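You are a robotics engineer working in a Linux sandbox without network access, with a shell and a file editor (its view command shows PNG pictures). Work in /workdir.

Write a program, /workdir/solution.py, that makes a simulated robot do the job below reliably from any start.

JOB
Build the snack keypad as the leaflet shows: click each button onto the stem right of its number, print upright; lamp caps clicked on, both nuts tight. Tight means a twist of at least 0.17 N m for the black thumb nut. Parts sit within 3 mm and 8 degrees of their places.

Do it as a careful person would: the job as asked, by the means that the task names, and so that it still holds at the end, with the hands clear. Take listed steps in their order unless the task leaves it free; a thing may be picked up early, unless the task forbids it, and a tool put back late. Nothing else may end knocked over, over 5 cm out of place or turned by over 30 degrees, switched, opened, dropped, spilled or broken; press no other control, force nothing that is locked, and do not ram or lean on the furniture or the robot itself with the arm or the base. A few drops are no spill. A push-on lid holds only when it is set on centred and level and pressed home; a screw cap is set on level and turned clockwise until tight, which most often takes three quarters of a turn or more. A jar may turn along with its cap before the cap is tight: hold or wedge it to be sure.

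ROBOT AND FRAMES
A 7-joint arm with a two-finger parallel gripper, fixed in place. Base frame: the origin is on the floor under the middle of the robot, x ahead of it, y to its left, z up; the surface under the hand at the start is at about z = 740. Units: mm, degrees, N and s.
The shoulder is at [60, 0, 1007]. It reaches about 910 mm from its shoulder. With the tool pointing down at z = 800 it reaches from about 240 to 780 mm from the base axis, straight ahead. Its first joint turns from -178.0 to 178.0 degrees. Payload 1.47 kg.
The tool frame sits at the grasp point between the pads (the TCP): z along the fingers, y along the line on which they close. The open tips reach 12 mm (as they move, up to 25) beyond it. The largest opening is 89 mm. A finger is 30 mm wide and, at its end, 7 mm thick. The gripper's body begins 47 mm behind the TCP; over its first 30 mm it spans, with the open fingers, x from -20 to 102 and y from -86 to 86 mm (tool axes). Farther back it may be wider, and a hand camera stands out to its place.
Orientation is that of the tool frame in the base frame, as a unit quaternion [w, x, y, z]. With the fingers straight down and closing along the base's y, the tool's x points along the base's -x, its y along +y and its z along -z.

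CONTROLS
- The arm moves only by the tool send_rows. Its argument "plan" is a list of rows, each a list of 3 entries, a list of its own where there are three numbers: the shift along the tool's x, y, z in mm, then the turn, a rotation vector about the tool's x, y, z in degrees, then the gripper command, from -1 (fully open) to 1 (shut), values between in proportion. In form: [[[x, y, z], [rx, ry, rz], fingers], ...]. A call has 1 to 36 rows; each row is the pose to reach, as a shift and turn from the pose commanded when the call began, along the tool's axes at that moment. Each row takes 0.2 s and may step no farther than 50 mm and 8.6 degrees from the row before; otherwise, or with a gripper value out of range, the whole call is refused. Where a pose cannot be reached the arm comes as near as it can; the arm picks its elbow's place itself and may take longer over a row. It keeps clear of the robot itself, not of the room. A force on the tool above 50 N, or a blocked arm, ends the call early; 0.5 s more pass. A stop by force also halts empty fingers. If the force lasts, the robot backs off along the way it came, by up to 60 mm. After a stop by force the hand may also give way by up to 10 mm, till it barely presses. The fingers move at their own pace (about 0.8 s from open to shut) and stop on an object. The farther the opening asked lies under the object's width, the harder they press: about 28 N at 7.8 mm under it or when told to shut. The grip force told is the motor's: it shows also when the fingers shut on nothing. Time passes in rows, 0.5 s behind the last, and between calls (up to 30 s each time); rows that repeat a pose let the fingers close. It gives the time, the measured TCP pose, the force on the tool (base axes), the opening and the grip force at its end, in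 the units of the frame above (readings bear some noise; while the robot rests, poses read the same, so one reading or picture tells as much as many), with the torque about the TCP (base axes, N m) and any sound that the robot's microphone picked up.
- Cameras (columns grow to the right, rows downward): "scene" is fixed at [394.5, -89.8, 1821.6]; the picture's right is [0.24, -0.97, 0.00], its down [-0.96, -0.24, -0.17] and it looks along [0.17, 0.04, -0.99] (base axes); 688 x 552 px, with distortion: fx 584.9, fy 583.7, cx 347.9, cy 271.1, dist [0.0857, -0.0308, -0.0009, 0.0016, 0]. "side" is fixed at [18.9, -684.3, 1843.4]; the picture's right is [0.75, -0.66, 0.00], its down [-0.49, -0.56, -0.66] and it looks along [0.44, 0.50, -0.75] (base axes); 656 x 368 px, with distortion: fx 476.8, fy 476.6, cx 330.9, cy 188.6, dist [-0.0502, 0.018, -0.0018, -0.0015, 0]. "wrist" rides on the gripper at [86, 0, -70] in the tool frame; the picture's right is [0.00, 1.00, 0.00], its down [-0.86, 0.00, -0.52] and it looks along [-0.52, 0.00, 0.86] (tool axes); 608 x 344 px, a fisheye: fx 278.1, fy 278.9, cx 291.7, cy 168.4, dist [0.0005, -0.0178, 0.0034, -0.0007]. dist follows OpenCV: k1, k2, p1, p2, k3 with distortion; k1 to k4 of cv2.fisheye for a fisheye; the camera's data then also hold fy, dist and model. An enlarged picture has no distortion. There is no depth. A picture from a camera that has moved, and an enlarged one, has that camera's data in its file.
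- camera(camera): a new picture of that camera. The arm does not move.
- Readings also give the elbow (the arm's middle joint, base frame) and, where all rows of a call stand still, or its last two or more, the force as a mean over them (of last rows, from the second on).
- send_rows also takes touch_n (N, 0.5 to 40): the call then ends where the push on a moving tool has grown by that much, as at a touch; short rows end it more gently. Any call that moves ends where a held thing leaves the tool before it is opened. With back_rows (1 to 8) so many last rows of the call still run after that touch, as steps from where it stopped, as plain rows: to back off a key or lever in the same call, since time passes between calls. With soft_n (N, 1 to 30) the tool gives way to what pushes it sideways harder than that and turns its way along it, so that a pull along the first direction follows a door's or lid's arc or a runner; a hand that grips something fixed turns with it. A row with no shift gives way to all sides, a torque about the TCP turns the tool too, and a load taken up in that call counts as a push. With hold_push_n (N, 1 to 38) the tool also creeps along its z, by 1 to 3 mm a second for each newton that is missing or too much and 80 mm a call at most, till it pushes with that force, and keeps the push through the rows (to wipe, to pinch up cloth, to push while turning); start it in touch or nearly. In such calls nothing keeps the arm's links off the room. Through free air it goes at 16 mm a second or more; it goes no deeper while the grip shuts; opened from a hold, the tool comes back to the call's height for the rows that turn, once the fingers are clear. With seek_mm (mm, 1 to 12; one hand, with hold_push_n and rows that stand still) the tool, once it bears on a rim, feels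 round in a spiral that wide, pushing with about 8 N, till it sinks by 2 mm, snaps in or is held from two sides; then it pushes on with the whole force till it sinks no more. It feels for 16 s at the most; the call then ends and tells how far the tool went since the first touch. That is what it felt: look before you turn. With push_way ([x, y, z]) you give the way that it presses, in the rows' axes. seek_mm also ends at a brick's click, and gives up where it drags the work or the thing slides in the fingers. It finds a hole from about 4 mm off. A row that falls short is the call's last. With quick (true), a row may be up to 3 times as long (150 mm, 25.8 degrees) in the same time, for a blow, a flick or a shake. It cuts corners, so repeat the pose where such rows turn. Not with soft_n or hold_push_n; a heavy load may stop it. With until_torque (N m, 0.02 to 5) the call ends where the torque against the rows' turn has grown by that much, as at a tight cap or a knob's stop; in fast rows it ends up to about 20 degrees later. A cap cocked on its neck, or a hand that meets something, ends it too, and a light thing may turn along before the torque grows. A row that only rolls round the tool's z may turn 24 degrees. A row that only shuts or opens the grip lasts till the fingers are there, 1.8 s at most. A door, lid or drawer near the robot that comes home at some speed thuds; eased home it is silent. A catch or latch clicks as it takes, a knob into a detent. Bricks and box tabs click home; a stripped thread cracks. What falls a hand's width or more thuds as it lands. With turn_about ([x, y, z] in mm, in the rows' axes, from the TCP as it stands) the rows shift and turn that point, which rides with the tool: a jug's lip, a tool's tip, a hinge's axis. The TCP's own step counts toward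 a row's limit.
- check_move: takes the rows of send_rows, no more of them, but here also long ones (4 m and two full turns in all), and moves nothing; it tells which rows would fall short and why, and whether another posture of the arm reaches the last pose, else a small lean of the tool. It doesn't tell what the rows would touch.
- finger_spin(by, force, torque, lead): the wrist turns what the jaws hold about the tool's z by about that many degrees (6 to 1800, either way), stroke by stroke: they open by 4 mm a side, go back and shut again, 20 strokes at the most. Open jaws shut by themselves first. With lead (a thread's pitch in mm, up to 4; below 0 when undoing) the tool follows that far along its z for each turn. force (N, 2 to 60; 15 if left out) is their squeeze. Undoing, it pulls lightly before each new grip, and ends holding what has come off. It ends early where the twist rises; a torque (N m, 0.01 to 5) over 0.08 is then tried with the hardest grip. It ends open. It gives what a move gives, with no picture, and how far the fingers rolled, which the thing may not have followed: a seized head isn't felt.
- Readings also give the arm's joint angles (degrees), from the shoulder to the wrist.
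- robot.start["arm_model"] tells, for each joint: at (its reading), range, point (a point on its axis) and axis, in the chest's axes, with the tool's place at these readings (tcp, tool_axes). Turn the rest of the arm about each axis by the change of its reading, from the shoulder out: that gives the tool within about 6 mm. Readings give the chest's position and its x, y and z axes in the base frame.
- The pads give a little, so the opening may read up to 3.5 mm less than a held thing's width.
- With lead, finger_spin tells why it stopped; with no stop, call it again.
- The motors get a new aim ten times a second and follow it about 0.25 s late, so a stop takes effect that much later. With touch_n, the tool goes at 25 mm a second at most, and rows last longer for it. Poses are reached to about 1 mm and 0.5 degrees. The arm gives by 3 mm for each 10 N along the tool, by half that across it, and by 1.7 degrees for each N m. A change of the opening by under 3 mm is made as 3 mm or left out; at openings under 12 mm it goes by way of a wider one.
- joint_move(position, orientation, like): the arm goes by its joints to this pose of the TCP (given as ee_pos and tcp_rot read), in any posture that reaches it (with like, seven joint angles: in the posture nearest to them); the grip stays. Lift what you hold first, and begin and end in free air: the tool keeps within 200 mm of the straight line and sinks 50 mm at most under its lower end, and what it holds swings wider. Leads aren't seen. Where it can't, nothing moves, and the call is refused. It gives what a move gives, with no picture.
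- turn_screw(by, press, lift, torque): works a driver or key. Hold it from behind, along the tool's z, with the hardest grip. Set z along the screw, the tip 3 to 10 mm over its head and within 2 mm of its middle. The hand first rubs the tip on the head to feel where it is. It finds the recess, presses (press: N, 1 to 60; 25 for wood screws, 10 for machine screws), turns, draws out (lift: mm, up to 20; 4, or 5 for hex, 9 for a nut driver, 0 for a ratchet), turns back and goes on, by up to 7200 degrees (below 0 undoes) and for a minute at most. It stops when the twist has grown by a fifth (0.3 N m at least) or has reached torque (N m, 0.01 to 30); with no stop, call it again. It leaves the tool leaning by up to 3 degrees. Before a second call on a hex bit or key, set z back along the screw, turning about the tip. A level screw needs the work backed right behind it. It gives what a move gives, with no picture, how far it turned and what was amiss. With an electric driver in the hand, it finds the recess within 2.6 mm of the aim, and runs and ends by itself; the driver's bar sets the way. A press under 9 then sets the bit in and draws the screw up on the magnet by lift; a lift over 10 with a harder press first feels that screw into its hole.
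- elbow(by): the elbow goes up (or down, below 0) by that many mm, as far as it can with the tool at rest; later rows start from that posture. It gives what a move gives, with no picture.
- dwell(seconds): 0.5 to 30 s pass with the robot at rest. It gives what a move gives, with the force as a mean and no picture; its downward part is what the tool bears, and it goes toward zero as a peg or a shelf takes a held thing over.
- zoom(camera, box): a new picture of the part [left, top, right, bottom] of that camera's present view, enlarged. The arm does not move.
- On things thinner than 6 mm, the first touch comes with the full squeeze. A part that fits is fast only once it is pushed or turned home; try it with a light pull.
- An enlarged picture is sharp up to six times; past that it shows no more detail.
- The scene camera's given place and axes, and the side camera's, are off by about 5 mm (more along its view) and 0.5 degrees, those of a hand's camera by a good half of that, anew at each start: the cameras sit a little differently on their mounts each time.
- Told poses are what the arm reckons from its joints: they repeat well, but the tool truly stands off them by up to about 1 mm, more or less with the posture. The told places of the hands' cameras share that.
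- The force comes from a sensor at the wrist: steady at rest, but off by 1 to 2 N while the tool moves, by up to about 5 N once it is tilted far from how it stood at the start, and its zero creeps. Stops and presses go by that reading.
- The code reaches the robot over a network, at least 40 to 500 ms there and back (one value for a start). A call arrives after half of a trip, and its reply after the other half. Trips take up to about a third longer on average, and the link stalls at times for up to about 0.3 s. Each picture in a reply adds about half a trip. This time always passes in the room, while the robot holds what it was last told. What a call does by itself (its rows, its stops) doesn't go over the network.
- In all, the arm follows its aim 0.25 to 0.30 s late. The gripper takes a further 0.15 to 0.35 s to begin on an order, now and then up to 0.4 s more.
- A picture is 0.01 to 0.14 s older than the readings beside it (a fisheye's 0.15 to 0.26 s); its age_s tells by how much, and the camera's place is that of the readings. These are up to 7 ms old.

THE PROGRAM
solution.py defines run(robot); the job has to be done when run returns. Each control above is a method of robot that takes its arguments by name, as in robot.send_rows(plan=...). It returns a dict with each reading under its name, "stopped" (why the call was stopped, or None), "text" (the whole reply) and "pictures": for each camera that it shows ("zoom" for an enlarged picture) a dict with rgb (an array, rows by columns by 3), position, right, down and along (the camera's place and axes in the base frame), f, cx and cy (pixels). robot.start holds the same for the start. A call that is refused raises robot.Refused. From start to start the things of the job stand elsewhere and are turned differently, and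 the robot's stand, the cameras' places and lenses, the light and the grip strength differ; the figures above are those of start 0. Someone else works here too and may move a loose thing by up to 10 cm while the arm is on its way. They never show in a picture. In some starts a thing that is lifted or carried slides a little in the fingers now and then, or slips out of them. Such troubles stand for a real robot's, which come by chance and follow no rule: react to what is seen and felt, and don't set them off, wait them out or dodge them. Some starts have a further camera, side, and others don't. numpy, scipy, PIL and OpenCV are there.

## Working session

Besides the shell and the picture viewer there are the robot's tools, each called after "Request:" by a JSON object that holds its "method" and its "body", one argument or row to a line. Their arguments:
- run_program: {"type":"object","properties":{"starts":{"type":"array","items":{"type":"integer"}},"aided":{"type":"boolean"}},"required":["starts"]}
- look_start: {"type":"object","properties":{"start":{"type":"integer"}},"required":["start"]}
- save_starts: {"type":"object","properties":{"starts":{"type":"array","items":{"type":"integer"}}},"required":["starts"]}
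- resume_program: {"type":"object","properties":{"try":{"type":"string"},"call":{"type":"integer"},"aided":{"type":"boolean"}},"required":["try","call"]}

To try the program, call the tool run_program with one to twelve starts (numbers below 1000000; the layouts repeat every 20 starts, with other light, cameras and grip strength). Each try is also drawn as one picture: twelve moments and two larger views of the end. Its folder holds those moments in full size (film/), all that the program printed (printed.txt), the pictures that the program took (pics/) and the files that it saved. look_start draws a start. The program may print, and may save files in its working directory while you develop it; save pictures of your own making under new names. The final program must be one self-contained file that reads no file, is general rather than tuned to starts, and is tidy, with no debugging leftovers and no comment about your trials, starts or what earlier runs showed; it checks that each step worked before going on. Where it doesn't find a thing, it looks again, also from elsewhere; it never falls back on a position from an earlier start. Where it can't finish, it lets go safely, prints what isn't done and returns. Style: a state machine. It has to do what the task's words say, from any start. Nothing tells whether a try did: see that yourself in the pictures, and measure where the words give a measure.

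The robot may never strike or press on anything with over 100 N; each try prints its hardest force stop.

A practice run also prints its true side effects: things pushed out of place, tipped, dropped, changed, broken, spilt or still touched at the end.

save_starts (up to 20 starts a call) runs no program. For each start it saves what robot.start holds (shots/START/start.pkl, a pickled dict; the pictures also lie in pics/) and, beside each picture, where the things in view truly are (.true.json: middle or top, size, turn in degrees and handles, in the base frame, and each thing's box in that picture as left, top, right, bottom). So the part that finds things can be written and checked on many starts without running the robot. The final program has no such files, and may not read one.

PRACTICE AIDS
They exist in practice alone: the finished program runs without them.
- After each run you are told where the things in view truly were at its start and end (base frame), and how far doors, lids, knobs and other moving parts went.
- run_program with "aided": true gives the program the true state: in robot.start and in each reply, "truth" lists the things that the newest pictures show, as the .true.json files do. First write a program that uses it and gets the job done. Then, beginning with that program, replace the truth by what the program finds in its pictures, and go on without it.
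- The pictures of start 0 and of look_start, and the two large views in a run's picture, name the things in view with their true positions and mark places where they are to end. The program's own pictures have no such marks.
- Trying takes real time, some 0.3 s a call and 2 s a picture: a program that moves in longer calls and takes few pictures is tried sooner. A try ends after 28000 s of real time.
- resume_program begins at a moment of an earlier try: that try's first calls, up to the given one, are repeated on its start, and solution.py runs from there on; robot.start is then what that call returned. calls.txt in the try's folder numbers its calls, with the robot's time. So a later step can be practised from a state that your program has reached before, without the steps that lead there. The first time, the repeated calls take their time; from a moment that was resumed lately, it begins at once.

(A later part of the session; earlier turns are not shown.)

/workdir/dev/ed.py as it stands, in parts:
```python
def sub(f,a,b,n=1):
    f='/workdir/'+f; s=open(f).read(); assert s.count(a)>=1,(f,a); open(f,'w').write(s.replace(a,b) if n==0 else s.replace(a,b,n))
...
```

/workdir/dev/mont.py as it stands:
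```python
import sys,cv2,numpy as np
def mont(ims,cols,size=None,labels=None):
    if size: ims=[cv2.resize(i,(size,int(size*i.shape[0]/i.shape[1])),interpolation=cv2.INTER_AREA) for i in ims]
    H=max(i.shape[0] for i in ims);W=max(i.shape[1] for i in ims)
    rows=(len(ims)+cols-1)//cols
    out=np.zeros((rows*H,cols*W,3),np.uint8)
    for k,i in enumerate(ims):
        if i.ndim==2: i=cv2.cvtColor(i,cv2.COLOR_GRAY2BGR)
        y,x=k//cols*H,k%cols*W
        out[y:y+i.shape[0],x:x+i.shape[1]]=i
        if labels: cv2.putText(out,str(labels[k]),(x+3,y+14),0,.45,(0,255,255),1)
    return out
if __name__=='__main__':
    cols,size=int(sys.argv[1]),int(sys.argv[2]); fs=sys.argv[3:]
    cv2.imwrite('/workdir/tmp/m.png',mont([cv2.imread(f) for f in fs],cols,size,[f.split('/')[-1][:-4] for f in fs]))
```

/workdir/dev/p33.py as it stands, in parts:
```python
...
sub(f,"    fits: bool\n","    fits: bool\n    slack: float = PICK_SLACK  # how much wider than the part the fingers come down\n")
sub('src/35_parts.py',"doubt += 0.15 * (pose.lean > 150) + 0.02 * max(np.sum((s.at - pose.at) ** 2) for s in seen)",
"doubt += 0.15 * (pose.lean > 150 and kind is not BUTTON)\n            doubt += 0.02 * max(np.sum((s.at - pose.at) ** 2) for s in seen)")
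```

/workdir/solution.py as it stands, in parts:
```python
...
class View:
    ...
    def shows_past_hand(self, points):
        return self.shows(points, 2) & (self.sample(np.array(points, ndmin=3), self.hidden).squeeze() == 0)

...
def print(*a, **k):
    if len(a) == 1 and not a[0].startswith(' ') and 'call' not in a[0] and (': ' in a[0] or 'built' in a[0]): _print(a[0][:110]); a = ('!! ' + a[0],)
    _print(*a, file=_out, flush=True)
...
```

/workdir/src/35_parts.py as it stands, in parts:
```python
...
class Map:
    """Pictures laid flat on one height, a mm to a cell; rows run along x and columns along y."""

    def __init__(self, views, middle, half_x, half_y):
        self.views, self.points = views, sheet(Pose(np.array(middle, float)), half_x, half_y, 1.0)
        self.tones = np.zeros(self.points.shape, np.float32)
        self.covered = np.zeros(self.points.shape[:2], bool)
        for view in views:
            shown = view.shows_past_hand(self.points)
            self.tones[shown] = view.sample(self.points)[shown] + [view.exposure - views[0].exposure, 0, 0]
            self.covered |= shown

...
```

View /workdir/runs/031_start328/sweep.jpg

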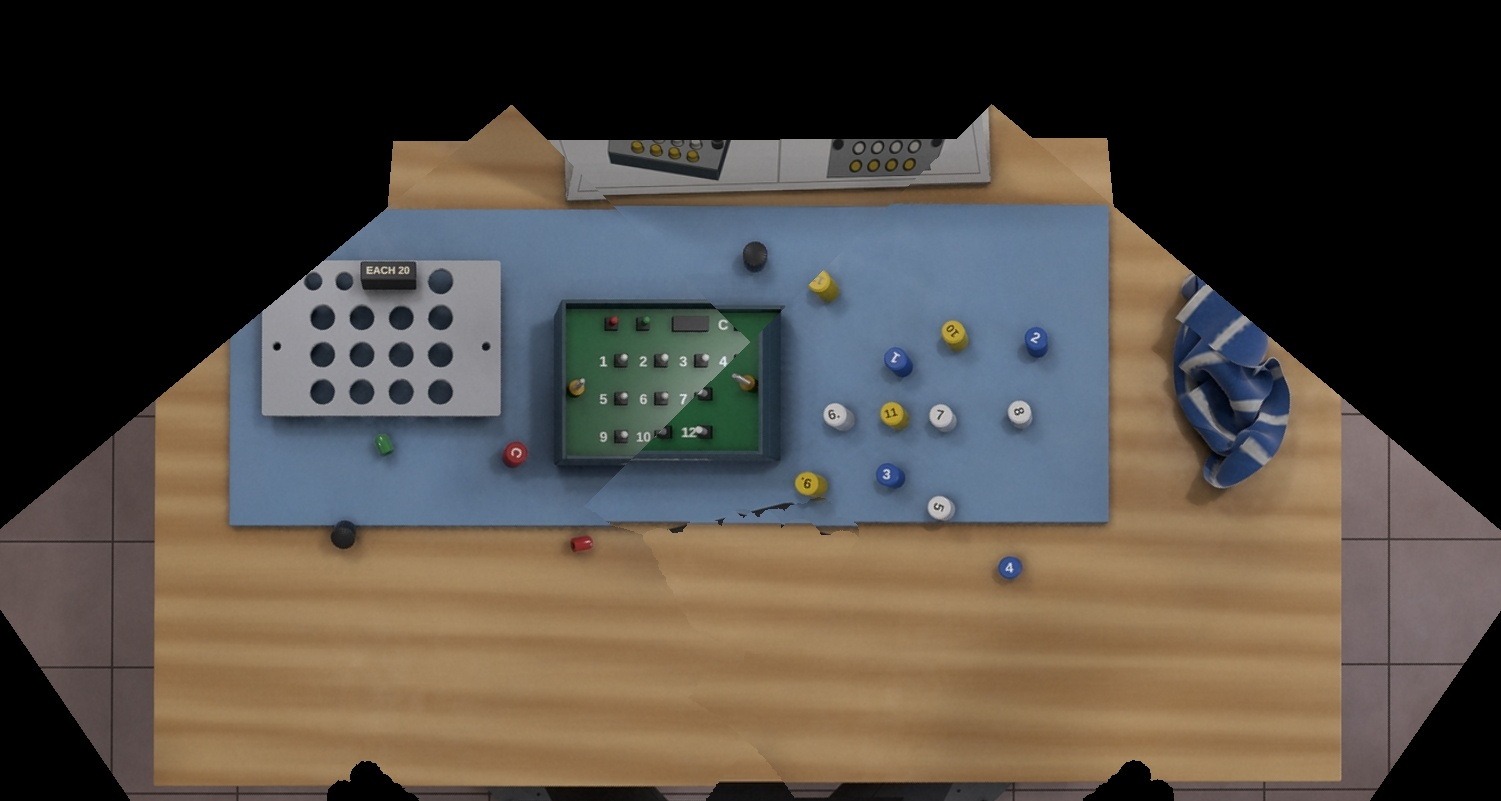

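```bash
cd /workdir && cat dev/debug.py; cat dev/t40.py | head -40; cat dev/lib.py | head -60; cat dev/build.sh
```

```text
# ---- development logging (not part of the final program)
import pickle, time, traceback
np.set_printoptions(precision=2, suppress=True, linewidth=200)
LOG = []
_out = open('dbg.txt', 'w'); _print = print
def print(*a, **k):
    if len(a) == 1 and not a[0].startswith(' ') and 'call' not in a[0] and (': ' in a[0] or 'built' in a[0]): _print(a[0][:110]); a = ('!! ' + a[0],)
    _print(*a, file=_out, flush=True)
STOP_AFTER = None
def P(p):
    return None if p is None else f"{np.round(p.at,1)} lean{p.lean:.1f} yaw{p.yaw:.0f} ax{bearing(p.axis):.0f}"
def _spy(name, show):
    f = globals()[name]
    def g(*a, **k):
        r = f(*a, **k); show(a, r); return r
    globals()[name] = g
def _pack(v):
    return dict(png=cv2.imencode('.jpg', v.rgb, [cv2.IMWRITE_JPEG_QUALITY, 96])[1], at=v.camera.at, rot=v.camera.rot, f=v.focal, mid=v.middle, cast=JOB.arm.casts['wrist'].copy())
def _log(tag, views, **k):
    LOG.append(dict(tag=tag, step=JOB.name, views=[_pack(v) for v in views], **k))
def _pp(p): return None if p is None else (p.at, p.rot)
def _loc(a, r):
    print('   locate', a[2], r[0].name, r[1], P(r[2]), np.array(r[3]))
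    _log('locate', a[0], colour=a[2], kind=r[0].name, label=r[1], pose=_pp(r[2]), match=r[3], floors=a[3], board=_pp(JOB.bench.board), mat=_pp(JOB.bench.mat), mat_half=JOB.bench.mat_half, guesses=[(k.name, _pp(p)) for k, p in a[1]], near=JOB.part.pose.at)
_spy('locate', _loc)
_spy('calibrate', lambda a, r: (print('   calib', r[0].at, turn_vector(r[0].rot), P(r[1]), round(r[2], 2)), _log('calib', a[0], kind='board', guess=_pp(a[1]), pose=_pp(r[1]))))
def _mh(a, r):
    s, m = nudged(a[0], a[1].kind, a[2], a[1].colour, 1.5); print('   hold', 'OK' if r else 'BAD', s.at - a[2].at, 'tip %.1f' % angle_between(_fit([a[0]], a[1].kind.shape, s, (1, 1, 0.01, 4, 4, 0.01), a[1].colour)[0].axis, a[2].axis), 'm %.2f' % m, r and 'dyaw %.1f' % wrap(r.yaw - a[2].yaw))
    _log('hold', [a[0]], colour=a[1].colour, kind=a[1].kind.name, pose=_pp(r), guess=_pp(a[2]))
_spy('measure_hold', _mh)
def _nu(a, r):
    if __import__('sys')._getframe(2).f_code.co_name == 'pick':
        print('   seen', r[0].at - a[2].at, 'm %.2f' % r[1]); _log('pick', [a[0]], colour=a[3], kind=a[1].name, pose=_pp(r[0]), guess=_pp(a[2]))
_spy('nudged', _nu)
_fit = fit_shape
def fit_shape(views, shape, guess, spread, colour=None, reaches=(1.5, 1, 0.6, 0.4, 0.25, 0.2)):
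    r = _fit(views, shape, guess, spread, colour, reaches)
    import sys
    who = sys._getframe(1).f_code.co_name
    if who in ('pick', 'align', 'verify', 'refind_board', 'note_mat_edge'):
        kind = next((k for k in (BUTTON, CAP, NUT) if k.shape is shape), None)
        sname = kind.name if kind else next((n for n in ('STEM', 'STUD', 'PLATE') if globals()[n] is shape), 'mat')
        print('   fit', who, sname, r[0].at - guess.at, turn_vector(r[0].rot @ guess.rot.T), f'score {r[1]:.2f}', kind and f'agree {agreement(views[0], kind, r[0], colour):.2f}')
        _log(who, views, kind=sname, colour=colour, pose=_pp(r[0]), guess=_pp(guess))
    return r
def _mp(a, r):
    who = __import__('sys')._getframe(2).f_code.co_name
    print('   plate', who, P(r), r and 'm %.2f' % _fit(a[0], PLATE, r, (0.01,) * 6, reaches=(0.4,))[1], r and JOB.bench.seat('plate').local(r.at))
    _log(who, a[0], kind='PLATE', colour=None, pose=_pp(r or a[1][0]), guess=_pp(a[1][0]))
_spy('measure_plate', _mp)
def _ps(a, r):
    print('   post', r, r is not None and 'm %.2f' % _fit([a[0]], a[1], a[2].shifted(r), (0.01,) * 6, reaches=(0.2,))[1])
    _log('align', [a[0]], kind='STUD' if a[1] is STUD else 'STEM', colour=None, pose=_pp(a[2].shifted(0 if r is None else r)), guess=_pp(a[2]))
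_spy('post_shift', _ps)
def _rp(a, r):
    if __import__('sys')._getframe(2).f_code.co_name == 'verify': print('   REPORT', JOB.bench.seat(JOB.name).local(r[1].at), r[0], 'yaw %.1f' % wrap(r[1].yaw - JOB.bench.board.yaw))
_spy('read_print', _rp)
class Spy:
    def __init__(s, r): s.r = r; s.n = 0
    def __getattr__(s, k):
        v = getattr(s.r, k)
        if k in ('start', 'Refused') or not callable(v): return v
        def f(**a):
            s.n += 1
            try: r = v(**a)
            except s.r.Refused as e: print('    ', s.n, k, 'REFUSED', e, np.round(a.get('position', 0)), np.round(a.get('like', 0)), JOB.arm.angles); raise
            opts = {q: w for q, w in a.items() if q not in ('plan', 'position', 'orientation', 'like', 'box', 'camera')}
            opts.pop('push_way', 0)
            if k not in ('zoom', 'dwell') and (r.get('stopped') or r.get('heard') or (set(opts) - {'touch_n'} and opts.get('soft_n') != 3) or STATE[0] in ('click', 'screw', 'lay_plate', 'press_on_top', 'take_off')):
                print('    ', s.n, k, opts, r['ee_pos'], 'F', r['contact_force'], 'T', r['wrist_torque'], 'w', r['grip_width'], (r['stopped'] or '')[:90 if k == 'send_rows' else 300], r.get('heard', ''), r.get('fingers rolled', ''))
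            return r
        return f
STATE = ['']
def _state(name):
    f = getattr(Job, name)
    def g(self):
        STATE[0] = name; t = time.process_time(); n = self.robot.n
        print(f'{name} [{self.left_to_do[:1]}] call {n} t={self.arm.reading["time"]:.0f}')
        r = f(self)
        if name == 'plan' and self.move: print('   move', self.part.colour, 'fits' if self.move.fits else 'restage', P(self.move.pick), '->', P(self.move.release), f'cpu {time.process_time()-t:.1f}')
        if name in ('calibrate', 'search'): print('   parts', [(p.colour, *np.round(p.pose.at[:2]).astype(int).tolist()) for p in self.bench.parts], 'plate', P(self.bench.plate), 'clutter', np.round(self.bench.clutter).tolist(), self.arm.casts)
        if name == 'pick' and self.held is not None: print('   held', P(self.held), 'w', self.arm.width, 'q', np.round(self.arm.angles))
        if name == 'align': print('   release', P(self.move.release), 'offset', self.arm.offset)
        if name == 'step_done' and STOP_AFTER and self.bench.fitted[-1] == STOP_AFTER: return None
        return r
    setattr(Job, name, g)
for _n in 'find_board calibrate search examine plan pick set_down align click screw verify step_done find_plate lift_plate lay_plate put_back_plate refind_board recover give_up finish press_on_top take_off'.split():
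    if hasattr(Job, _n): _state(_n)
def run(robot):
    global JOB
    JOB = Job(Spy(robot))
    try: JOB.run()
    except Exception: traceback.print_exc(file=__import__('sys').stdout)
    pickle.dump(LOG, open('log.pkl', 'wb'))
    _print('END', JOB.left_to_do[:1], 'calls', JOB.robot.n, 'cpu', round(time.process_time()), 't', JOB.arm.reading['time'])
from lib import *
def views(e):
    out=[]
    for v in e['views']:
        rgb=cv2.imdecode(v['png'],1); w=View(dict(position=v['at'],right=v['rot'][:,0],down=v['rot'][:,1],along=v['rot'][:,2],f=v['f'],cx=v['mid'][0],cy=v['mid'][1],rgb=rgb),v['cast']); out.append(w)
    return out
if __name__=='__main__':
    ims=[]
    for run,step in (('027_start263','8'),('027_start257','5'),('027_start257','10')):
        L=pickle.load(open(f'/workdir/runs/{run}/log.pkl','rb'))
        for e in L:
            if e['step']==step and e['tag'] in ('hold','verify'):
                v=views(e)[0]; p=Pose(*(e['pose'] or e['guess'])); print(run,step,e['tag'])
                ims.append(draw(v,[(BUTTON.shape,p)],size=370))
    while len(ims)%4: ims.append(ims[0]*0)
    save(np.vstack([np.hstack(ims[i:i+4]) for i in range(0,len(ims),4)]))
import sys,glob,pickle,json,time
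sys.path.insert(0,'/workdir/dev')
from mont import mont
import numpy as np
np.set_printoptions(precision=2,suppress=True,linewidth=170)
exec(compile(''.join(open(f).read() for f in sorted(glob.glob('/workdir/src/*.py'))),'SRC','exec'))
def save(im): cv2.imwrite('/workdir/tmp/m.png',im)
def log12(s): return pickle.load(open(f'/workdir/runs/012_start{s}/log.pkl','rb'))
def draw(view,items,centre=None,half=None,size=300):
    "items: list of (shape,pose); crop about centre"
    im=view.rgb[...,::-1]; 
    if centre is None: c=np.array(im.shape[1::-1])/2; h=max(im.shape)/2
    else: c=view.project(centre); h=half/view.pixel_size(centre)
    k=size/2/h; M=np.array([[k,0,size/2-k*c[0]],[0,k,size/2-k*c[1]]])
    im=cv2.warpAffine(np.ascontiguousarray(im),M,(size,size)); im=(255*(im/255.)**.75).astype(np.uint8)
    for shape,pose in items:
        P,a,o=shape.edges_seen(pose,view.camera.at)
        for uv,oo in zip(view.project(P)*k+M[:,2],o):
            if abs(uv).max()<5000: cv2.circle(im,(int(uv[0]*16),int(uv[1]*16)),10,(255,0,255) if oo else (0,255,0),-1,cv2.LINE_AA,4)
    return im
def sharp(views,shape,pose):
    s=[]
    for v in views:
        P,a,o=shape.edges_seen(pose,v.camera.at)
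        c=contrast(v,P[:,None],a[:,None]*1.5*v.pixel_size(pose.at),o[:,None],None)[:,0]
        s.append(np.mean((c/(c+.15))[v.shows(P)]))
    return np.mean(s)
def tune(cases,make,x0,spread,steps=(.3,.15,.07),colour=None):
    "cases: list of [views,pose]"
    x=np.array(x0,float)
    for st in steps:
        for rep in range(2):
            sh=make(x)
            for c in cases: c[1]=fit_shape(c[0],sh,c[1],spread,None,(.4,.25,.15))[0]
            for k in range(len(x)):
                tr=[x+np.eye(len(x))[k]*st*d for d in (-3,-2,-1,0,1,2,3)]
                sc=[np.mean([sharp(c[0],s,c[1]) for c in cases]) for s in map(make,tr)]
                x=tr[int(np.argmax(sc))]
        print(x,round(max(sc),3))
    return x
def unpack(d):
    v=View(dict(rgb=cv2.imdecode(d['png'],1),position=d['at'],right=d['rot'][:,0],down=d['rot'][:,1],along=d['rot'][:,2],f=d['f'],cx=d['mid'][0],cy=d['mid'][1]),d['cast']); return v
KN=dict(button=BUTTON,cap=CAP,nut=NUT)
SH=dict(button=BUTTON.shape,cap=CAP.shape,nut=NUT.shape,STEM=STEM,STUD=STUD,PLATE=PLATE)
def logs(pattern,tags=None,kind=None):
    out=[]
    for f in sorted(glob.glob(f'/workdir/runs/{pattern}/log.pkl')):
        for e in pickle.load(open(f,'rb')):
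            if (tags is None or e['tag'] in tags) and (kind is None or e['kind']==kind):
                e['run']=f.split('/')[-2]; e['views']=[unpack(d) for d in e['views']]
                for k in ('pose','guess'):
                    if e.get(k) is not None: e[k]=Pose(*e[k])
                out.append(e)
    return out
#!/bin/bash
# build.sh [extra files]: src/*.py + extras -> solution.py
cd /workdir; cat src/*.py "$@" > solution.py; python3 -m py_compile solution.py && wc -l solution.py
```

```bash
cd /workdir && python3 - <<'E'
import sys; sys.path.insert(0,'dev')
from ed import sub
sub('src/35_parts.py','''        for view in views:
            shown = view.shows_past_hand(self.points)''','''        for view in reversed(views):
            shown = view.shows_past_hand(self.points)''')
sub('src/35_parts.py','''"""Pictures laid flat on one height, a mm to a cell; rows run along x and columns along y."""''','''"""Pictures laid flat on one height, the first on top; a mm to a cell, rows along x and columns along y."""''')
E
cat dev/ed.py; awk 'length>120{print FILENAME": "FNR}' src/*.py; bash dev/build.sh; python3 -m pyflakes solution.py 2>&1 | head; python3 - <<'E'
import ast,re,collections
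s=open('/workdir/solution.py').read()
t=ast.parse(s)
names=collections.Counter(re.findall(r'[A-Za-z_]\w*',s))
for n in ast.walk(t):
    if isinstance(n,(ast.FunctionDef,ast.ClassDef)) and names[n.name]<2: print('unused def',n.name)
    if isinstance(n,ast.Name) and isinstance(n.ctx,ast.Store) and names[n.id]<2: print('unused var',n.id)
    if isinstance(n,ast.Attribute) and isinstance(n.ctx,ast.Store) and names[n.attr]<2: print('unused attr',n.attr)
for f in ast.walk(t):
    if isinstance(f,ast.FunctionDef):
        st={n.id for n in ast.walk(f) if isinstance(n,ast.Name) and isinstance(n.ctx,ast.Store)}|{a.arg for a in f.args.args}
        ld={n.id for n in ast.walk(f) if isinstance(n,ast.Name) and isinstance(n.ctx,ast.Load)}
        u=st-ld-{'_','self'}
        if u: print(f.name,u)
E
```

```text
def sub(f,a,b,n=1):
    f='/workdir/'+f; s=open(f).read(); assert s.count(a)>=1,(f,a); open(f,'w').write(s.replace(a,b) if n==0 else s.replace(a,b,n))
def between(f,a,b,new):
    f='/workdir/'+f; s=open(f).read(); i=s.index(a); j=s.index(b,i) if b else len(s); open(f,'w').write(s[:i]+new+s[j:])
1810 solution.py
python3.13: No module named pyflakes
unused def __matmul__
```

```bash
cd /workdir && bash dev/build.sh dev/debug.py && cp -r src keep/src_032
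```

```text
1907 solution.py
```

Request:
{"method": "run_program", "body": {
  "starts": [312,313,314,315,316,317,318,319,333,335,337,339]
}}

```text
start 312: the program ran to its end; ended at 1410 s after 712 calls; force stops 0; side effects: none; picture: runs/032_start312/film.png
truly, at the start (base frame, mm): face plate middle [655.0, 215.0, 772.0], turned -90.0 degrees; number button middle [629.0, -294.0, 757.0], turned -115.0 degrees; number button middle [633.0, -404.0, 757.0], turned -90.0 degrees; number button middle [324.0, -241.0, 749.0], turned -148.0 degrees; number button middle [522.0, -388.0, 757.0], turned -163.0 degrees; number button middle [410.0, -251.0, 749.0], turned -33.0 degrees; number button middle [577.0, -245.0, 757.0], turned -75.0 degrees; number button middle [576.0, -346.0, 757.0], turned -99.0 degrees; number button middle [586.0, -389.0, 757.0], turned 37.0 degrees; number button middle [420.0, -179.0, 749.0], turned -125.0 degrees; number button middle [630.0, -351.0, 757.0], turned -93.0 degrees; number button middle [578.0, -299.0, 757.0], turned -75.0 degrees; number button middle [653.0, -218.0, 757.0], turned -166.0 degrees; cancel button middle [510.0, 76.0, 757.0], turned 58.0 degrees; red lamp cap middle [403.0, -22.0, 747.0], turned -39.0 degrees; green lamp cap middle [434.0, 154.0, 747.0], turned 23.0 degrees
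truly, at the end (base frame, mm): face plate middle [610.0, -70.0, 789.0], turned -90.0 degrees; number button middle [630.0, -13.0, 784.0], turned -90.0 degrees; number button middle [630.0, -51.0, 784.0], turned -88.0 degrees; number button middle [630.0, -89.0, 784.0], turned -89.0 degrees; number button middle [630.0, -127.0, 784.0], turned -91.0 degrees; number button middle [594.0, -13.0, 784.0], turned -88.0 degrees; number button middle [594.0, -51.0, 784.0], turned -89.0 degrees; number button middle [594.0, -89.0, 784.0], turned -91.0 degrees; number button middle [594.0, -127.0, 784.0], turned -89.0 degrees; number button middle [558.0, -13.0, 784.0], turned -91.0 degrees; number button middle [558.0, -51.0, 784.0], turned -90.0 degrees; number button middle [558.0, -89.0, 784.0], turned -90.0 degrees; number button middle [558.0, -127.0, 784.0], turned -90.0 degrees; cancel button middle [665.0, -127.0, 784.0], turned -89.0 degrees; red lamp cap middle [665.0, -4.0, 784.0], turned -78.0 degrees; green lamp cap middle [665.0, -34.0, 784.0], turned 19.0 degrees
2: the fingers closed to 0.0 mm instead of 22 mm
The keypad is built.
END [] calls 712 cpu 67 t 1410.3

start 313: the program ran to its end; ended at 1416 s after 662 calls; force stops 0; side effects: none; picture: runs/032_start313/film.png
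truly, at the start (base frame, mm): face plate middle [705.0, 315.0, 772.0], turned -90.0 degrees; number button middle [683.0, -207.0, 757.0], turned 167.0 degrees; number button middle [757.0, -280.0, 757.0], turned -66.0 degrees; number button middle [422.0, -82.0, 749.0], turned -144.0 degrees; number button middle [572.0, -304.0, 757.0], turned -105.0 degrees; number button middle [569.0, -251.0, 757.0], turned -99.0 degrees; number button middle [627.0, -145.0, 757.0], turned -75.0 degrees; number button middle [626.0, -246.0, 757.0], turned -99.0 degrees; number button middle [628.0, -300.0, 757.0], turned -108.0 degrees; number button middle [478.0, -168.0, 749.0], turned -150.0 degrees; number button middle [680.0, -251.0, 757.0], turned -93.0 degrees; number button middle [628.0, -199.0, 757.0], turned -75.0 degrees; number button middle [683.0, -142.0, 757.0], turned -103.0 degrees; cancel button middle [547.0, 294.0, 757.0], turned 131.0 degrees; red lamp cap middle [580.0, 186.0, 755.0], turned -163.0 degrees; green lamp cap middle [386.0, 143.0, 747.0], turned 2.0 degrees
truly, at the end (base frame, mm): face plate middle [661.0, 30.0, 789.0], turned -90.0 degrees; number button middle [680.0, 87.0, 784.0], turned -91.0 degrees; number button middle [680.0, 49.0, 784.0], turned -90.0 degrees; number button middle [680.0, 11.0, 784.0], turned -89.0 degrees; number button middle [680.0, -27.0, 784.0], turned -91.0 degrees; number button middle [644.0, 87.0, 784.0], turned -90.0 degrees; number button middle [644.0, 49.0, 784.0], turned -90.0 degrees; number button middle [644.0, 11.0, 784.0], turned -90.0 degrees; number button middle [644.0, -27.0, 784.0], turned -90.0 degrees; number button middle [608.0, 87.0, 784.0], turned -91.0 degrees; number button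 middle [608.0, 49.0, 784.0], turned -90.0 degrees; number button middle [608.0, 11.0, 784.0], turned -89.0 degrees; number button middle [608.0, -27.0, 784.0], turned -90.0 degrees; cancel button middle [715.0, -27.0, 784.0], turned -90.0 degrees; red lamp cap middle [715.0, 96.0, 784.0], turned -109.0 degrees; green lamp cap middle [715.0, 66.0, 784.0], turned -49.0 degrees
The keypad is built.
END [] calls 662 cpu 64 t 1416.0

start 314: the program did not end by itself; ended at 50703 s after 43948 calls; force stops 0; side effects: none; picture: runs/032_start314/film.png
truly, at the start (base frame, mm): face plate middle [655.0, 315.0, 772.0], turned -90.0 degrees; number button middle [629.0, -194.0, 757.0], turned -115.0 degrees; number button middle [666.0, -309.0, 757.0], turned 22.0 degrees; number button middle [520.0, -195.0, 757.0], turned -93.0 degrees; number button middle [522.0, -304.0, 757.0], turned -105.0 degrees; number button middle [519.0, -251.0, 757.0], turned -99.0 degrees; number button middle [609.0, -134.0, 757.0], turned -11.0 degrees; number button middle [576.0, -246.0, 757.0], turned -99.0 degrees; number button middle [580.0, -289.0, 757.0], turned 147.0 degrees; number button middle [521.0, -142.0, 757.0], turned -80.0 degrees; number button middle [630.0, -251.0, 757.0], turned -93.0 degrees; number button middle [578.0, -199.0, 757.0], turned -75.0 degrees; number button middle [738.0, -93.0, 757.0], turned 91.0 degrees; cancel button middle [504.0, 233.0, 757.0], turned -38.0 degrees; red lamp cap middle [496.0, 310.0, 755.0], turned -69.0 degrees; green lamp cap middle [444.0, 216.0, 747.0], turned 123.0 degrees
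truly, at the end (base frame, mm): face plate middle [655.0, 315.0, 772.0], turned -90.0 degrees; number button middle [630.0, 87.0, 784.0], turned -90.0 degrees; number button middle [743.0, -366.0, 757.0], turned 24.0 degrees; number button middle [520.0, -195.0, 757.0], turned -93.0 degrees; number button middle [522.0, -304.0, 757.0], turned -105.0 degrees; number button middle [519.0, -251.0, 757.0], turned -99.0 degrees; number button middle [609.0, -134.0, 757.0], turned -11.0 degrees; number button middle [576.0, -246.0, 757.0], turned -99.0 degrees; number button middle [580.0, -289.0, 757.0], turned 147.0 degrees; number button middle [521.0, -142.0, 757.0], turned -80.0 degrees; number button middle [630.0, -251.0, 757.0], turned -93.0 degrees; number button middle [578.0, -199.0, 757.0], turned -75.0 degrees; number button middle [738.0, -93.0, 757.0], turned 91.0 degrees; cancel button middle [665.0, -27.0, 784.0], turned -98.0 degrees; red lamp cap middle [665.0, 96.0, 784.0], turned -80.0 degrees; green lamp cap middle [665.0, 66.0, 784.0], turned -53.0 degrees

start 315: the program ran to its end; ended at 1270 s after 635 calls; force stops 0; side effects: none; picture: runs/032_start315/film.png
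truly, at the start (base frame, mm): face plate middle [655.0, 315.0, 772.0], turned -90.0 degrees; number button middle [629.0, -194.0, 757.0], turned -115.0 degrees; number button middle [671.0, -294.0, 757.0], turned 60.0 degrees; number button middle [520.0, -195.0, 757.0], turned -93.0 degrees; number button middle [495.0, -296.0, 757.0], turned 164.0 degrees; number button middle [519.0, -251.0, 757.0], turned -99.0 degrees; number button middle [591.0, -116.0, 757.0], turned -73.0 degrees; number button middle [576.0, -246.0, 757.0], turned -99.0 degrees; number button middle [578.0, -300.0, 757.0], turned -108.0 degrees; number button middle [498.0, -100.0, 757.0], turned 26.0 degrees; number button middle [630.0, -251.0, 757.0], turned -93.0 degrees; number button middle [578.0, -199.0, 757.0], turned -75.0 degrees; number button middle [730.0, -106.0, 757.0], turned -179.0 degrees; cancel button middle [481.0, 277.0, 757.0], turned -59.0 degrees; red lamp cap middle [444.0, 103.0, 747.0], turned 52.0 degrees; green lamp cap middle [420.0, 175.0, 747.0], turned 137.0 degrees
truly, at the end (base frame, mm): face plate middle [610.0, 31.0, 789.0], turned -90.0 degrees; number button middle [630.0, 87.0, 784.0], turned -91.0 degrees; number button middle [630.0, 49.0, 784.0], turned -90.0 degrees; number button middle [630.0, 11.0, 784.0], turned -91.0 degrees; number button middle [630.0, -27.0, 784.0], turned -90.0 degrees; number button middle [594.0, 87.0, 784.0], turned -91.0 degrees; number button middle [594.0, 49.0, 784.0], turned -90.0 degrees; number button middle [594.0, 11.0, 784.0], turned -91.0 degrees; number button middle [594.0, -27.0, 784.0], turned -89.0 degrees; number button middle [558.0, 87.0, 784.0], turned -90.0 degrees; number button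 middle [558.0, 49.0, 784.0], turned -91.0 degrees; number button middle [558.0, 11.0, 784.0], turned -90.0 degrees; number button middle [558.0, -27.0, 784.0], turned -89.0 degrees; cancel button middle [665.0, -27.0, 784.0], turned -90.0 degrees; red lamp cap middle [665.0, 96.0, 784.0], turned -80.0 degrees; green lamp cap middle [665.0, 66.0, 784.0], turned -110.0 degrees
The keypad is built.
END [] calls 635 cpu 57 t 1269.5

start 316: the program ran to its end; ended at 1733 s after 811 calls; force stops 0; side effects: none; picture: runs/032_start316/film.png
truly, at the start (base frame, mm): face plate middle [705.0, 265.0, 772.0], turned -90.0 degrees; number button middle [679.0, -244.0, 757.0], turned -115.0 degrees; number button middle [736.0, -402.0, 757.0], turned -177.0 degrees; number button middle [570.0, -245.0, 757.0], turned -93.0 degrees; number button middle [589.0, -372.0, 757.0], turned -3.0 degrees; number button middle [528.0, -282.0, 757.0], turned -2.0 degrees; number button middle [627.0, -195.0, 757.0], turned -75.0 degrees; number button middle [649.0, -295.0, 757.0], turned 162.0 degrees; number button middle [653.0, -341.0, 757.0], turned 107.0 degrees; number button middle [527.0, -171.0, 757.0], turned -132.0 degrees; number button middle [758.0, -285.0, 757.0], turned 96.0 degrees; number button middle [628.0, -249.0, 757.0], turned -75.0 degrees; number button middle [683.0, -192.0, 757.0], turned -103.0 degrees; cancel button middle [552.0, 156.0, 757.0], turned 144.0 degrees; red lamp cap middle [509.0, 129.0, 747.0], turned 177.0 degrees; green lamp cap middle [599.0, 239.0, 755.0], turned 122.0 degrees
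truly, at the end (base frame, mm): face plate middle [661.0, -20.0, 789.0], turned -90.0 degrees; number button middle [680.0, 37.0, 784.0], turned -91.0 degrees; number button middle [680.0, -1.0, 784.0], turned -90.0 degrees; number button middle [680.0, -39.0, 784.0], turned -88.0 degrees; number button middle [680.0, -77.0, 784.0], turned -90.0 degrees; number button middle [644.0, 37.0, 784.0], turned -90.0 degrees; number button middle [644.0, -1.0, 784.0], turned -91.0 degrees; number button middle [644.0, -39.0, 784.0], turned -89.0 degrees; number button middle [644.0, -77.0, 784.0], turned -90.0 degrees; number button middle [608.0, 37.0, 784.0], turned -89.0 degrees; number button middle [608.0, -1.0, 784.0], turned -91.0 degrees; number button middle [608.0, -39.0, 784.0], turned -91.0 degrees; number button middle [608.0, -77.0, 784.0], turned -89.0 degrees; cancel button middle [715.0, -77.0, 784.0], turned -89.0 degrees; red lamp cap middle [715.0, 46.0, 784.0], turned -103.0 degrees; green lamp cap middle [715.0, 16.0, 784.0], turned -66.0 degrees
The keypad is built.
END [] calls 811 cpu 78 t 1732.7

start 317: the program ran to its end; ended at 1715 s after 734 calls; force stops 0; side effects: none; picture: runs/032_start317/film.png
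truly, at the start (base frame, mm): face plate middle [705.0, 165.0, 772.0], turned -90.0 degrees; number button middle [679.0, -344.0, 757.0], turned -115.0 degrees; number button middle [683.0, -454.0, 757.0], turned -90.0 degrees; number button middle [556.0, -331.0, 757.0], turned 20.0 degrees; number button middle [400.0, -430.0, 749.0], turned 26.0 degrees; number button middle [446.0, -362.0, 749.0], turned -22.0 degrees; number button middle [627.0, -295.0, 757.0], turned -75.0 degrees; number button middle [626.0, -396.0, 757.0], turned -99.0 degrees; number button middle [628.0, -450.0, 757.0], turned -108.0 degrees; number button middle [443.0, -230.0, 749.0], turned -22.0 degrees; number button middle [680.0, -401.0, 757.0], turned -93.0 degrees; number button middle [628.0, -349.0, 757.0], turned -75.0 degrees; number button middle [683.0, -292.0, 757.0], turned -103.0 degrees; cancel button middle [571.0, 144.0, 757.0], turned -17.0 degrees; red lamp cap middle [597.0, 42.0, 755.0], turned -59.0 degrees; green lamp cap middle [405.0, 33.0, 747.0], turned 108.0 degrees
truly, at the end (base frame, mm): face plate middle [660.0, -120.0, 789.0], turned -90.0 degrees; number button middle [680.0, -63.0, 784.0], turned -90.0 degrees; number button middle [680.0, -101.0, 784.0], turned -88.0 degrees; number button middle [680.0, -139.0, 784.0], turned -89.0 degrees; number button middle [680.0, -177.0, 784.0], turned -90.0 degrees; number button middle [644.0, -63.0, 784.0], turned -89.0 degrees; number button middle [644.0, -101.0, 784.0], turned -91.0 degrees; number button middle [644.0, -139.0, 784.0], turned -91.0 degrees; number button middle [644.0, -177.0, 784.0], turned -89.0 degrees; number button middle [608.0, -63.0, 784.0], turned -90.0 degrees;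 number button middle [608.0, -101.0, 784.0], turned -90.0 degrees; number button middle [608.0, -139.0, 784.0], turned -91.0 degrees; number button middle [608.0, -177.0, 784.0], turned -90.0 degrees; cancel button middle [715.0, -177.0, 784.0], turned -88.0 degrees; red lamp cap middle [715.0, -54.0, 784.0], turned -108.0 degrees; green lamp cap middle [715.0, -84.0, 784.0], turned -140.0 degrees
The keypad is built.
END [] calls 734 cpu 73 t 1714.6

start 318: the program ran to its end; ended at 1367 s after 643 calls; force stops 0; side effects: none; picture: runs/032_start318/film.png
truly, at the start (base frame, mm): face plate middle [655.0, 315.0, 772.0], turned -90.0 degrees; number button middle [629.0, -194.0, 757.0], turned -115.0 degrees; number button middle [706.0, -350.0, 757.0], turned 58.0 degrees; number button middle [520.0, -195.0, 757.0], turned -93.0 degrees; number button middle [538.0, -349.0, 757.0], turned 34.0 degrees; number button middle [519.0, -251.0, 757.0], turned -99.0 degrees; number button middle [608.0, -125.0, 757.0], turned 80.0 degrees; number button middle [576.0, -246.0, 757.0], turned -99.0 degrees; number button middle [611.0, -332.0, 757.0], turned -69.0 degrees; number button middle [521.0, -142.0, 757.0], turned -80.0 degrees; number button middle [704.0, -281.0, 757.0], turned 171.0 degrees; number button middle [578.0, -199.0, 757.0], turned -75.0 degrees; number button middle [660.0, -128.0, 757.0], turned 146.0 degrees; cancel button middle [476.0, 213.0, 757.0], turned 123.0 degrees; red lamp cap middle [345.0, 191.0, 747.0], turned -27.0 degrees; green lamp cap middle [436.0, 296.0, 747.0], turned -103.0 degrees
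truly, at the end (base frame, mm): face plate middle [611.0, 29.0, 789.0], turned -90.0 degrees; number button middle [630.0, 87.0, 784.0], turned -92.0 degrees; number button middle [630.0, 49.0, 784.0], turned -89.0 degrees; number button middle [630.0, 11.0, 784.0], turned -89.0 degrees; number button middle [630.0, -27.0, 784.0], turned -90.0 degrees; number button middle [594.0, 87.0, 784.0], turned -91.0 degrees; number button middle [594.0, 49.0, 784.0], turned -90.0 degrees; number button middle [594.0, 11.0, 784.0], turned -90.0 degrees; number button middle [594.0, -27.0, 784.0], turned -89.0 degrees; number button middle [558.0, 87.0, 784.0], turned -90.0 degrees; number button middle [558.0, 49.0, 784.0], turned -90.0 degrees; number button middle [558.0, 11.0, 784.0], turned -90.0 degrees; number button middle [558.0, -27.0, 784.0], turned -90.0 degrees; cancel button middle [665.0, -27.0, 784.0], turned -89.0 degrees; red lamp cap middle [665.0, 96.0, 784.0], turned -72.0 degrees; green lamp cap middle [665.0, 66.0, 784.0], turned -20.0 degrees
The keypad is built.
END [] calls 643 cpu 60 t 1367.0

start 319: the program ran to its end; ended at 1472 s after 761 calls; force stops 0; side effects: none; picture: runs/032_start319/film.png
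truly, at the start (base frame, mm): face plate middle [705.0, 315.0, 772.0], turned -90.0 degrees; number button middle [679.0, -194.0, 757.0], turned -115.0 degrees; number button middle [731.0, -351.0, 757.0], turned -122.0 degrees; number button middle [570.0, -195.0, 757.0], turned -93.0 degrees; number button middle [529.0, -338.0, 757.0], turned -32.0 degrees; number button middle [569.0, -251.0, 757.0], turned -99.0 degrees; number button middle [627.0, -132.0, 757.0], turned 97.0 degrees; number button middle [660.0, -255.0, 757.0], turned -143.0 degrees; number button middle [628.0, -300.0, 757.0], turned -108.0 degrees; number button middle [404.0, -65.0, 749.0], turned 126.0 degrees; number button middle [740.0, -245.0, 757.0], turned -51.0 degrees; number button middle [628.0, -199.0, 757.0], turned -75.0 degrees; number button middle [683.0, -142.0, 757.0], turned -103.0 degrees; cancel button middle [553.0, 151.0, 757.0], turned 112.0 degrees; red lamp cap middle [418.0, 272.0, 747.0], turned -50.0 degrees; green lamp cap middle [560.0, 90.0, 755.0], turned 168.0 degrees
truly, at the end (base frame, mm): face plate middle [660.0, 31.0, 789.0], turned -90.0 degrees; number button middle [680.0, 87.0, 784.0], turned -92.0 degrees; number button middle [680.0, 49.0, 784.0], turned -90.0 degrees; number button middle [680.0, 11.0, 784.0], turned -89.0 degrees; number button middle [680.0, -27.0, 784.0], turned -90.0 degrees; number button middle [644.0, 87.0, 784.0], turned -90.0 degrees; number button middle [644.0, 49.0, 784.0], turned -90.0 degrees; number button middle [644.0, 11.0, 784.0], turned -90.0 degrees; number button middle [644.0, -27.0, 784.0], turned -89.0 degrees; number button middle [608.0, 87.0, 784.0], turned -90.0 degrees; number button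 middle [608.0, 49.0, 784.0], turned -90.0 degrees; number button middle [608.0, 11.0, 784.0], turned -90.0 degrees; number button middle [608.0, -27.0, 784.0], turned -90.0 degrees; cancel button middle [715.0, -27.0, 784.0], turned -89.0 degrees; red lamp cap middle [715.0, 96.0, 784.0], turned -93.0 degrees; green lamp cap middle [715.0, 66.0, 784.0], turned 150.0 degrees
The keypad is built.
END [] calls 761 cpu 76 t 1471.8

start 333: the program ran to its end; ended at 1456 s after 667 calls; force stops 0; side effects: none; picture: runs/032_start333/film.png
truly, at the start (base frame, mm): face plate middle [705.0, 315.0, 772.0], turned -90.0 degrees; number button middle [683.0, -207.0, 757.0], turned 167.0 degrees; number button middle [757.0, -280.0, 757.0], turned -66.0 degrees; number button middle [422.0, -82.0, 749.0], turned -144.0 degrees; number button middle [572.0, -304.0, 757.0], turned -105.0 degrees; number button middle [569.0, -251.0, 757.0], turned -99.0 degrees; number button middle [627.0, -145.0, 757.0], turned -75.0 degrees; number button middle [626.0, -246.0, 757.0], turned -99.0 degrees; number button middle [628.0, -300.0, 757.0], turned -108.0 degrees; number button middle [478.0, -168.0, 749.0], turned -150.0 degrees; number button middle [680.0, -251.0, 757.0], turned -93.0 degrees; number button middle [628.0, -199.0, 757.0], turned -75.0 degrees; number button middle [683.0, -142.0, 757.0], turned -103.0 degrees; cancel button middle [547.0, 294.0, 757.0], turned 131.0 degrees; red lamp cap middle [580.0, 186.0, 755.0], turned -163.0 degrees; green lamp cap middle [386.0, 143.0, 747.0], turned 2.0 degrees
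truly, at the end (base frame, mm): face plate middle [660.0, 30.0, 789.0], turned -90.0 degrees; number button middle [680.0, 87.0, 784.0], turned -90.0 degrees; number button middle [680.0, 49.0, 784.0], turned -89.0 degrees; number button middle [680.0, 11.0, 784.0], turned -89.0 degrees; number button middle [680.0, -27.0, 784.0], turned -91.0 degrees; number button middle [644.0, 87.0, 784.0], turned -91.0 degrees; number button middle [644.0, 49.0, 784.0], turned -90.0 degrees; number button middle [644.0, 11.0, 784.0], turned -91.0 degrees; number button middle [644.0, -27.0, 784.0], turned -91.0 degrees; number button middle [608.0, 87.0, 784.0], turned -90.0 degrees; number button middle [608.0, 49.0, 784.0], turned -90.0 degrees; number button middle [608.0, 11.0, 784.0], turned -90.0 degrees; number button middle [608.0, -27.0, 784.0], turned -89.0 degrees; cancel button middle [715.0, -27.0, 784.0], turned -89.0 degrees; red lamp cap middle [715.0, 96.0, 784.0], turned -111.0 degrees; green lamp cap middle [715.0, 66.0, 784.0], turned -47.0 degrees
The keypad is built.
END [] calls 667 cpu 64 t 1456.2

start 335: the program ran to its end; ended at 1394 s after 650 calls; force stops 0; side effects: none; picture: runs/032_start335/film.png
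truly, at the start (base frame, mm): face plate middle [655.0, 315.0, 772.0], turned -90.0 degrees; number button middle [629.0, -194.0, 757.0], turned -115.0 degrees; number button middle [671.0, -294.0, 757.0], turned 60.0 degrees; number button middle [520.0, -195.0, 757.0], turned -93.0 degrees; number button middle [495.0, -296.0, 757.0], turned 164.0 degrees; number button middle [519.0, -251.0, 757.0], turned -99.0 degrees; number button middle [591.0, -116.0, 757.0], turned -73.0 degrees; number button middle [576.0, -246.0, 757.0], turned -99.0 degrees; number button middle [578.0, -300.0, 757.0], turned -108.0 degrees; number button middle [498.0, -100.0, 757.0], turned 26.0 degrees; number button middle [630.0, -251.0, 757.0], turned -93.0 degrees; number button middle [578.0, -199.0, 757.0], turned -75.0 degrees; number button middle [730.0, -106.0, 757.0], turned -179.0 degrees; cancel button middle [481.0, 277.0, 757.0], turned -59.0 degrees; red lamp cap middle [444.0, 103.0, 747.0], turned 52.0 degrees; green lamp cap middle [420.0, 175.0, 747.0], turned 137.0 degrees
truly, at the end (base frame, mm): face plate middle [611.0, 30.0, 789.0], turned -90.0 degrees; number button middle [630.0, 87.0, 784.0], turned -91.0 degrees; number button middle [630.0, 49.0, 784.0], turned -89.0 degrees; number button middle [630.0, 11.0, 784.0], turned -89.0 degrees; number button middle [630.0, -27.0, 784.0], turned -90.0 degrees; number button middle [594.0, 87.0, 784.0], turned -90.0 degrees; number button middle [594.0, 49.0, 784.0], turned -90.0 degrees; number button middle [594.0, 11.0, 784.0], turned -91.0 degrees; number button middle [594.0, -27.0, 784.0], turned -89.0 degrees; number button middle [558.0, 87.0, 784.0], turned -91.0 degrees; number button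 middle [558.0, 49.0, 784.0], turned -91.0 degrees; number button middle [558.0, 11.0, 784.0], turned -91.0 degrees; number button middle [558.0, -27.0, 784.0], turned -90.0 degrees; cancel button middle [665.0, -27.0, 784.0], turned -92.0 degrees; red lamp cap middle [665.0, 96.0, 784.0], turned -78.0 degrees; green lamp cap middle [665.0, 66.0, 784.0], turned -113.0 degrees
left nut: it slipped out of the fingers
The keypad is built.
END [] calls 650 cpu 63 t 1394.0

start 337: the program ran to its end; ended at 1528 s after 732 calls; force stops 0; side effects: none; picture: runs/032_start337/film.png
truly, at the start (base frame, mm): face plate middle [705.0, 165.0, 772.0], turned -90.0 degrees; number button middle [679.0, -344.0, 757.0], turned -115.0 degrees; number button middle [683.0, -454.0, 757.0], turned -90.0 degrees; number button middle [556.0, -331.0, 757.0], turned 20.0 degrees; number button middle [400.0, -430.0, 749.0], turned 26.0 degrees; number button middle [446.0, -362.0, 749.0], turned -22.0 degrees; number button middle [627.0, -295.0, 757.0], turned -75.0 degrees; number button middle [626.0, -396.0, 757.0], turned -99.0 degrees; number button middle [628.0, -450.0, 757.0], turned -108.0 degrees; number button middle [443.0, -230.0, 749.0], turned -22.0 degrees; number button middle [680.0, -401.0, 757.0], turned -93.0 degrees; number button middle [628.0, -349.0, 757.0], turned -75.0 degrees; number button middle [683.0, -292.0, 757.0], turned -103.0 degrees; cancel button middle [571.0, 144.0, 757.0], turned -17.0 degrees; red lamp cap middle [597.0, 42.0, 755.0], turned -59.0 degrees; green lamp cap middle [405.0, 33.0, 747.0], turned 108.0 degrees
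truly, at the end (base frame, mm): face plate middle [660.0, -119.0, 789.0], turned -90.0 degrees; number button middle [680.0, -63.0, 784.0], turned -90.0 degrees; number button middle [680.0, -101.0, 784.0], turned -89.0 degrees; number button middle [680.0, -139.0, 784.0], turned -91.0 degrees; number button middle [680.0, -177.0, 784.0], turned -90.0 degrees; number button middle [644.0, -63.0, 784.0], turned -89.0 degrees; number button middle [644.0, -101.0, 784.0], turned -91.0 degrees; number button middle [644.0, -139.0, 784.0], turned -91.0 degrees; number button middle [644.0, -177.0, 784.0], turned -89.0 degrees; number button middle [608.0, -63.0, 784.0], turned -90.0 degrees; number button middle [608.0, -101.0, 784.0], turned -89.0 degrees; number button middle [608.0, -139.0, 784.0], turned -90.0 degrees; number button middle [608.0, -177.0, 784.0], turned -89.0 degrees; cancel button middle [715.0, -177.0, 784.0], turned -90.0 degrees; red lamp cap middle [715.0, -54.0, 784.0], turned -103.0 degrees; green lamp cap middle [715.0, -84.0, 784.0], turned -139.0 degrees
4: the fingers closed to 0.0 mm instead of 22 mm
The keypad is built.
END [] calls 732 cpu 76 t 1527.8

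start 339: the program ran to its end; ended at 1958 s after 826 calls; force stops 0; side effects: none; picture: runs/032_start339/film.png
truly, at the start (base frame, mm): face plate middle [705.0, 315.0, 772.0], turned -90.0 degrees; number button middle [679.0, -194.0, 757.0], turned -115.0 degrees; number button middle [731.0, -351.0, 757.0], turned -122.0 degrees; number button middle [570.0, -195.0, 757.0], turned -93.0 degrees; number button middle [529.0, -338.0, 757.0], turned -32.0 degrees; number button middle [569.0, -251.0, 757.0], turned -99.0 degrees; number button middle [627.0, -132.0, 757.0], turned 97.0 degrees; number button middle [660.0, -255.0, 757.0], turned -143.0 degrees; number button middle [628.0, -300.0, 757.0], turned -108.0 degrees; number button middle [404.0, -65.0, 749.0], turned 126.0 degrees; number button middle [740.0, -245.0, 757.0], turned -51.0 degrees; number button middle [628.0, -199.0, 757.0], turned -75.0 degrees; number button middle [683.0, -142.0, 757.0], turned -103.0 degrees; cancel button middle [553.0, 151.0, 757.0], turned 112.0 degrees; red lamp cap middle [418.0, 272.0, 747.0], turned -50.0 degrees; green lamp cap middle [560.0, 90.0, 755.0], turned 168.0 degrees
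truly, at the end (base frame, mm): face plate middle [660.0, 30.0, 789.0], turned -90.0 degrees; number button middle [679.0, 88.0, 784.0], turned -91.0 degrees; number button middle [679.0, 50.0, 784.0], turned -90.0 degrees; number button middle [680.0, 12.0, 784.0], turned -88.0 degrees; number button middle [680.0, -26.0, 784.0], turned -90.0 degrees; number button middle [643.0, 88.0, 784.0], turned -90.0 degrees; number button middle [643.0, 50.0, 784.0], turned -90.0 degrees; number button middle [644.0, 12.0, 784.0], turned -90.0 degrees; number button middle [644.0, -26.0, 784.0], turned -88.0 degrees; number button middle [607.0, 87.0, 784.0], turned -90.0 degrees; number button middle [607.0, 49.0, 784.0], turned -90.0 degrees; number button middle [608.0, 11.0, 784.0], turned -90.0 degrees; number button middle [608.0, -27.0, 784.0], turned -90.0 degrees; cancel button middle [715.0, -26.0, 784.0], turned -89.0 degrees; red lamp cap middle [714.0, 97.0, 784.0], turned -104.0 degrees; green lamp cap middle [714.0, 67.0, 784.0], turned -58.0 degrees
green cap: the fingers met something on the way down
green cap: the fingers met something on the way down
green cap: the fingers met something on the way down
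The keypad is built.
END [] calls 826 cpu 81 t 1957.9
```

```bash
cd /workdir; ls -la runs/032_start314 | head -20; wc -l runs/032_start314/dbg.txt; grep -n "\['2'\]" runs/032_start314/dbg.txt | head -3; du -sh runs/032_start314; df -h /workdir | tail -1
```

```text
total 3784
drwxr-xr-x   4 agent agent    4096 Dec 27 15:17 .
drwxr-xr-x 115 agent agent    4096 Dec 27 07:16 ..
-rw-r--r--   1 agent agent 1005066 Jan  1  1970 calls.txt
-rw-r--r--   1 agent agent  514179 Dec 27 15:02 dbg.txt
drwxr-xr-x   2 agent agent    4096 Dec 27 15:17 film
-rw-r--r--   1 agent agent 1182281 Jan  1  1970 film.png
drwxr-xr-x   2 agent agent 1048576 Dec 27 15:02 pics
-rw-r--r--   1 agent agent       0 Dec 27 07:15 printed.txt
-rw-r--r--   1 agent agent   96516 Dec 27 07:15 solution.py
14703 runs/032_start314/dbg.txt
126:examine [['2']] call 207 t=347
128:examine [['2']] call 214 t=356
130:examine [['2']] call 221 t=366
5.2G	runs/032_start314
/dev/vda        252G   16G   66G  20% /
```

```bash
cd /workdir; sed -n '122,150p' runs/032_start314/dbg.txt | cut -c1-220; tail -6 runs/032_start314/dbg.txt | cut -c1-200; sed -n 200,225p runs/032_start314/calls.txt; ls runs/032_start314/pics | sort -n | sed -n '/^0*2[0-2][0-9]_/p' | tr '\n' ' ' | cut -c1-900
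```

```text
verify [['1']] call 206 t=347
   fit verify button [-0.06 -0.16  0.59] [-0.05  0.36  0.  ] score 0.71 agree 0.96
   REPORT [-0.09  0.09  0.59] 1 yaw 0.5
step_done [['1']] call 207 t=347
examine [['2']] call 207 t=347
   locate blue button 3 [ 518.6 -195.3  757.9] lean0.0 yaw-3 ax-48 [0.96 0.93]
examine [['2']] call 214 t=356
   locate blue button 4 [ 521.6 -303.5  757.9] lean0.0 yaw-15 ax8 [0.96 0.93]
examine [['2']] call 221 t=366
   locate blue button 2 [ 665.  -308.6  757.9] lean0.0 yaw112 ax6 [ 1.   -0.06]
examine [['2']] call 228 t=378
examine [['2']] call 231 t=385
examine [['2']] call 234 t=389
examine [['2']] call 237 t=392
   locate blue button None [ 675.2 -504.1  751.4] lean90.0 yaw41 ax-49 [0.2  0.09 0.05]
examine [['2']] call 247 t=403
examine [['2']] call 250 t=409
examine [['2']] call 253 t=413
   locate blue button None [ 697.3 -494.1  751.4] lean90.0 yaw-2 ax-92 [0.37 0.12]
examine [['2']] call 260 t=420
examine [['2']] call 263 t=425
examine [['2']] call 266 t=428
examine [['2']] call 269 t=431
examine [['2']] call 272 t=434
examine [['2']] call 275 t=438
examine [['2']] call 278 t=442
examine [['2']] call 281 t=446
examine [['2']] call 284 t=450
examine [['2']] call 287 t=454
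examine [['2']] call 43931 t=50680
examine [['2']] call 43934 t=50684
examine [['2']] call 43937 t=50688
examine [['2']] call 43940 t=50692
examine [['2']] call 43943 t=50695
examine [['2']] call 43946 t=50699
200 336.2 s send_rows
201 339.0 s send_rows
202 341.4 s send_rows
203 343.1 s send_rows
204 344.9 s send_rows
205 347.2 s send_rows
206 347.5 s zoom
207 350.6 s joint_move
208 351.8 s dwell
209 352.0 s zoom
210 352.5 s zoom
211 355.1 s joint_move
212 356.3 s dwell
213 356.6 s zoom
214 360.2 s joint_move
215 361.4 s dwell
216 361.7 s zoom
217 362.1 s zoom
218 364.9 s joint_move
219 366.1 s dwell
220 366.3 s zoom
221 370.4 s joint_move
222 371.7 s dwell
223 371.9 s zoom
224 372.3 s zoom
225 377.0 s joint_move
200_zoom.json 200_zoom.png 212_zoom.json 212_zoom.png 215_zoom.json 215_zoom.png 216_zoom.json 216_zoom.png 219_zoom.json 219_zoom.png 224_zoom.json 224_zoom.png 225_zoom.json 225_zoom.png 
```

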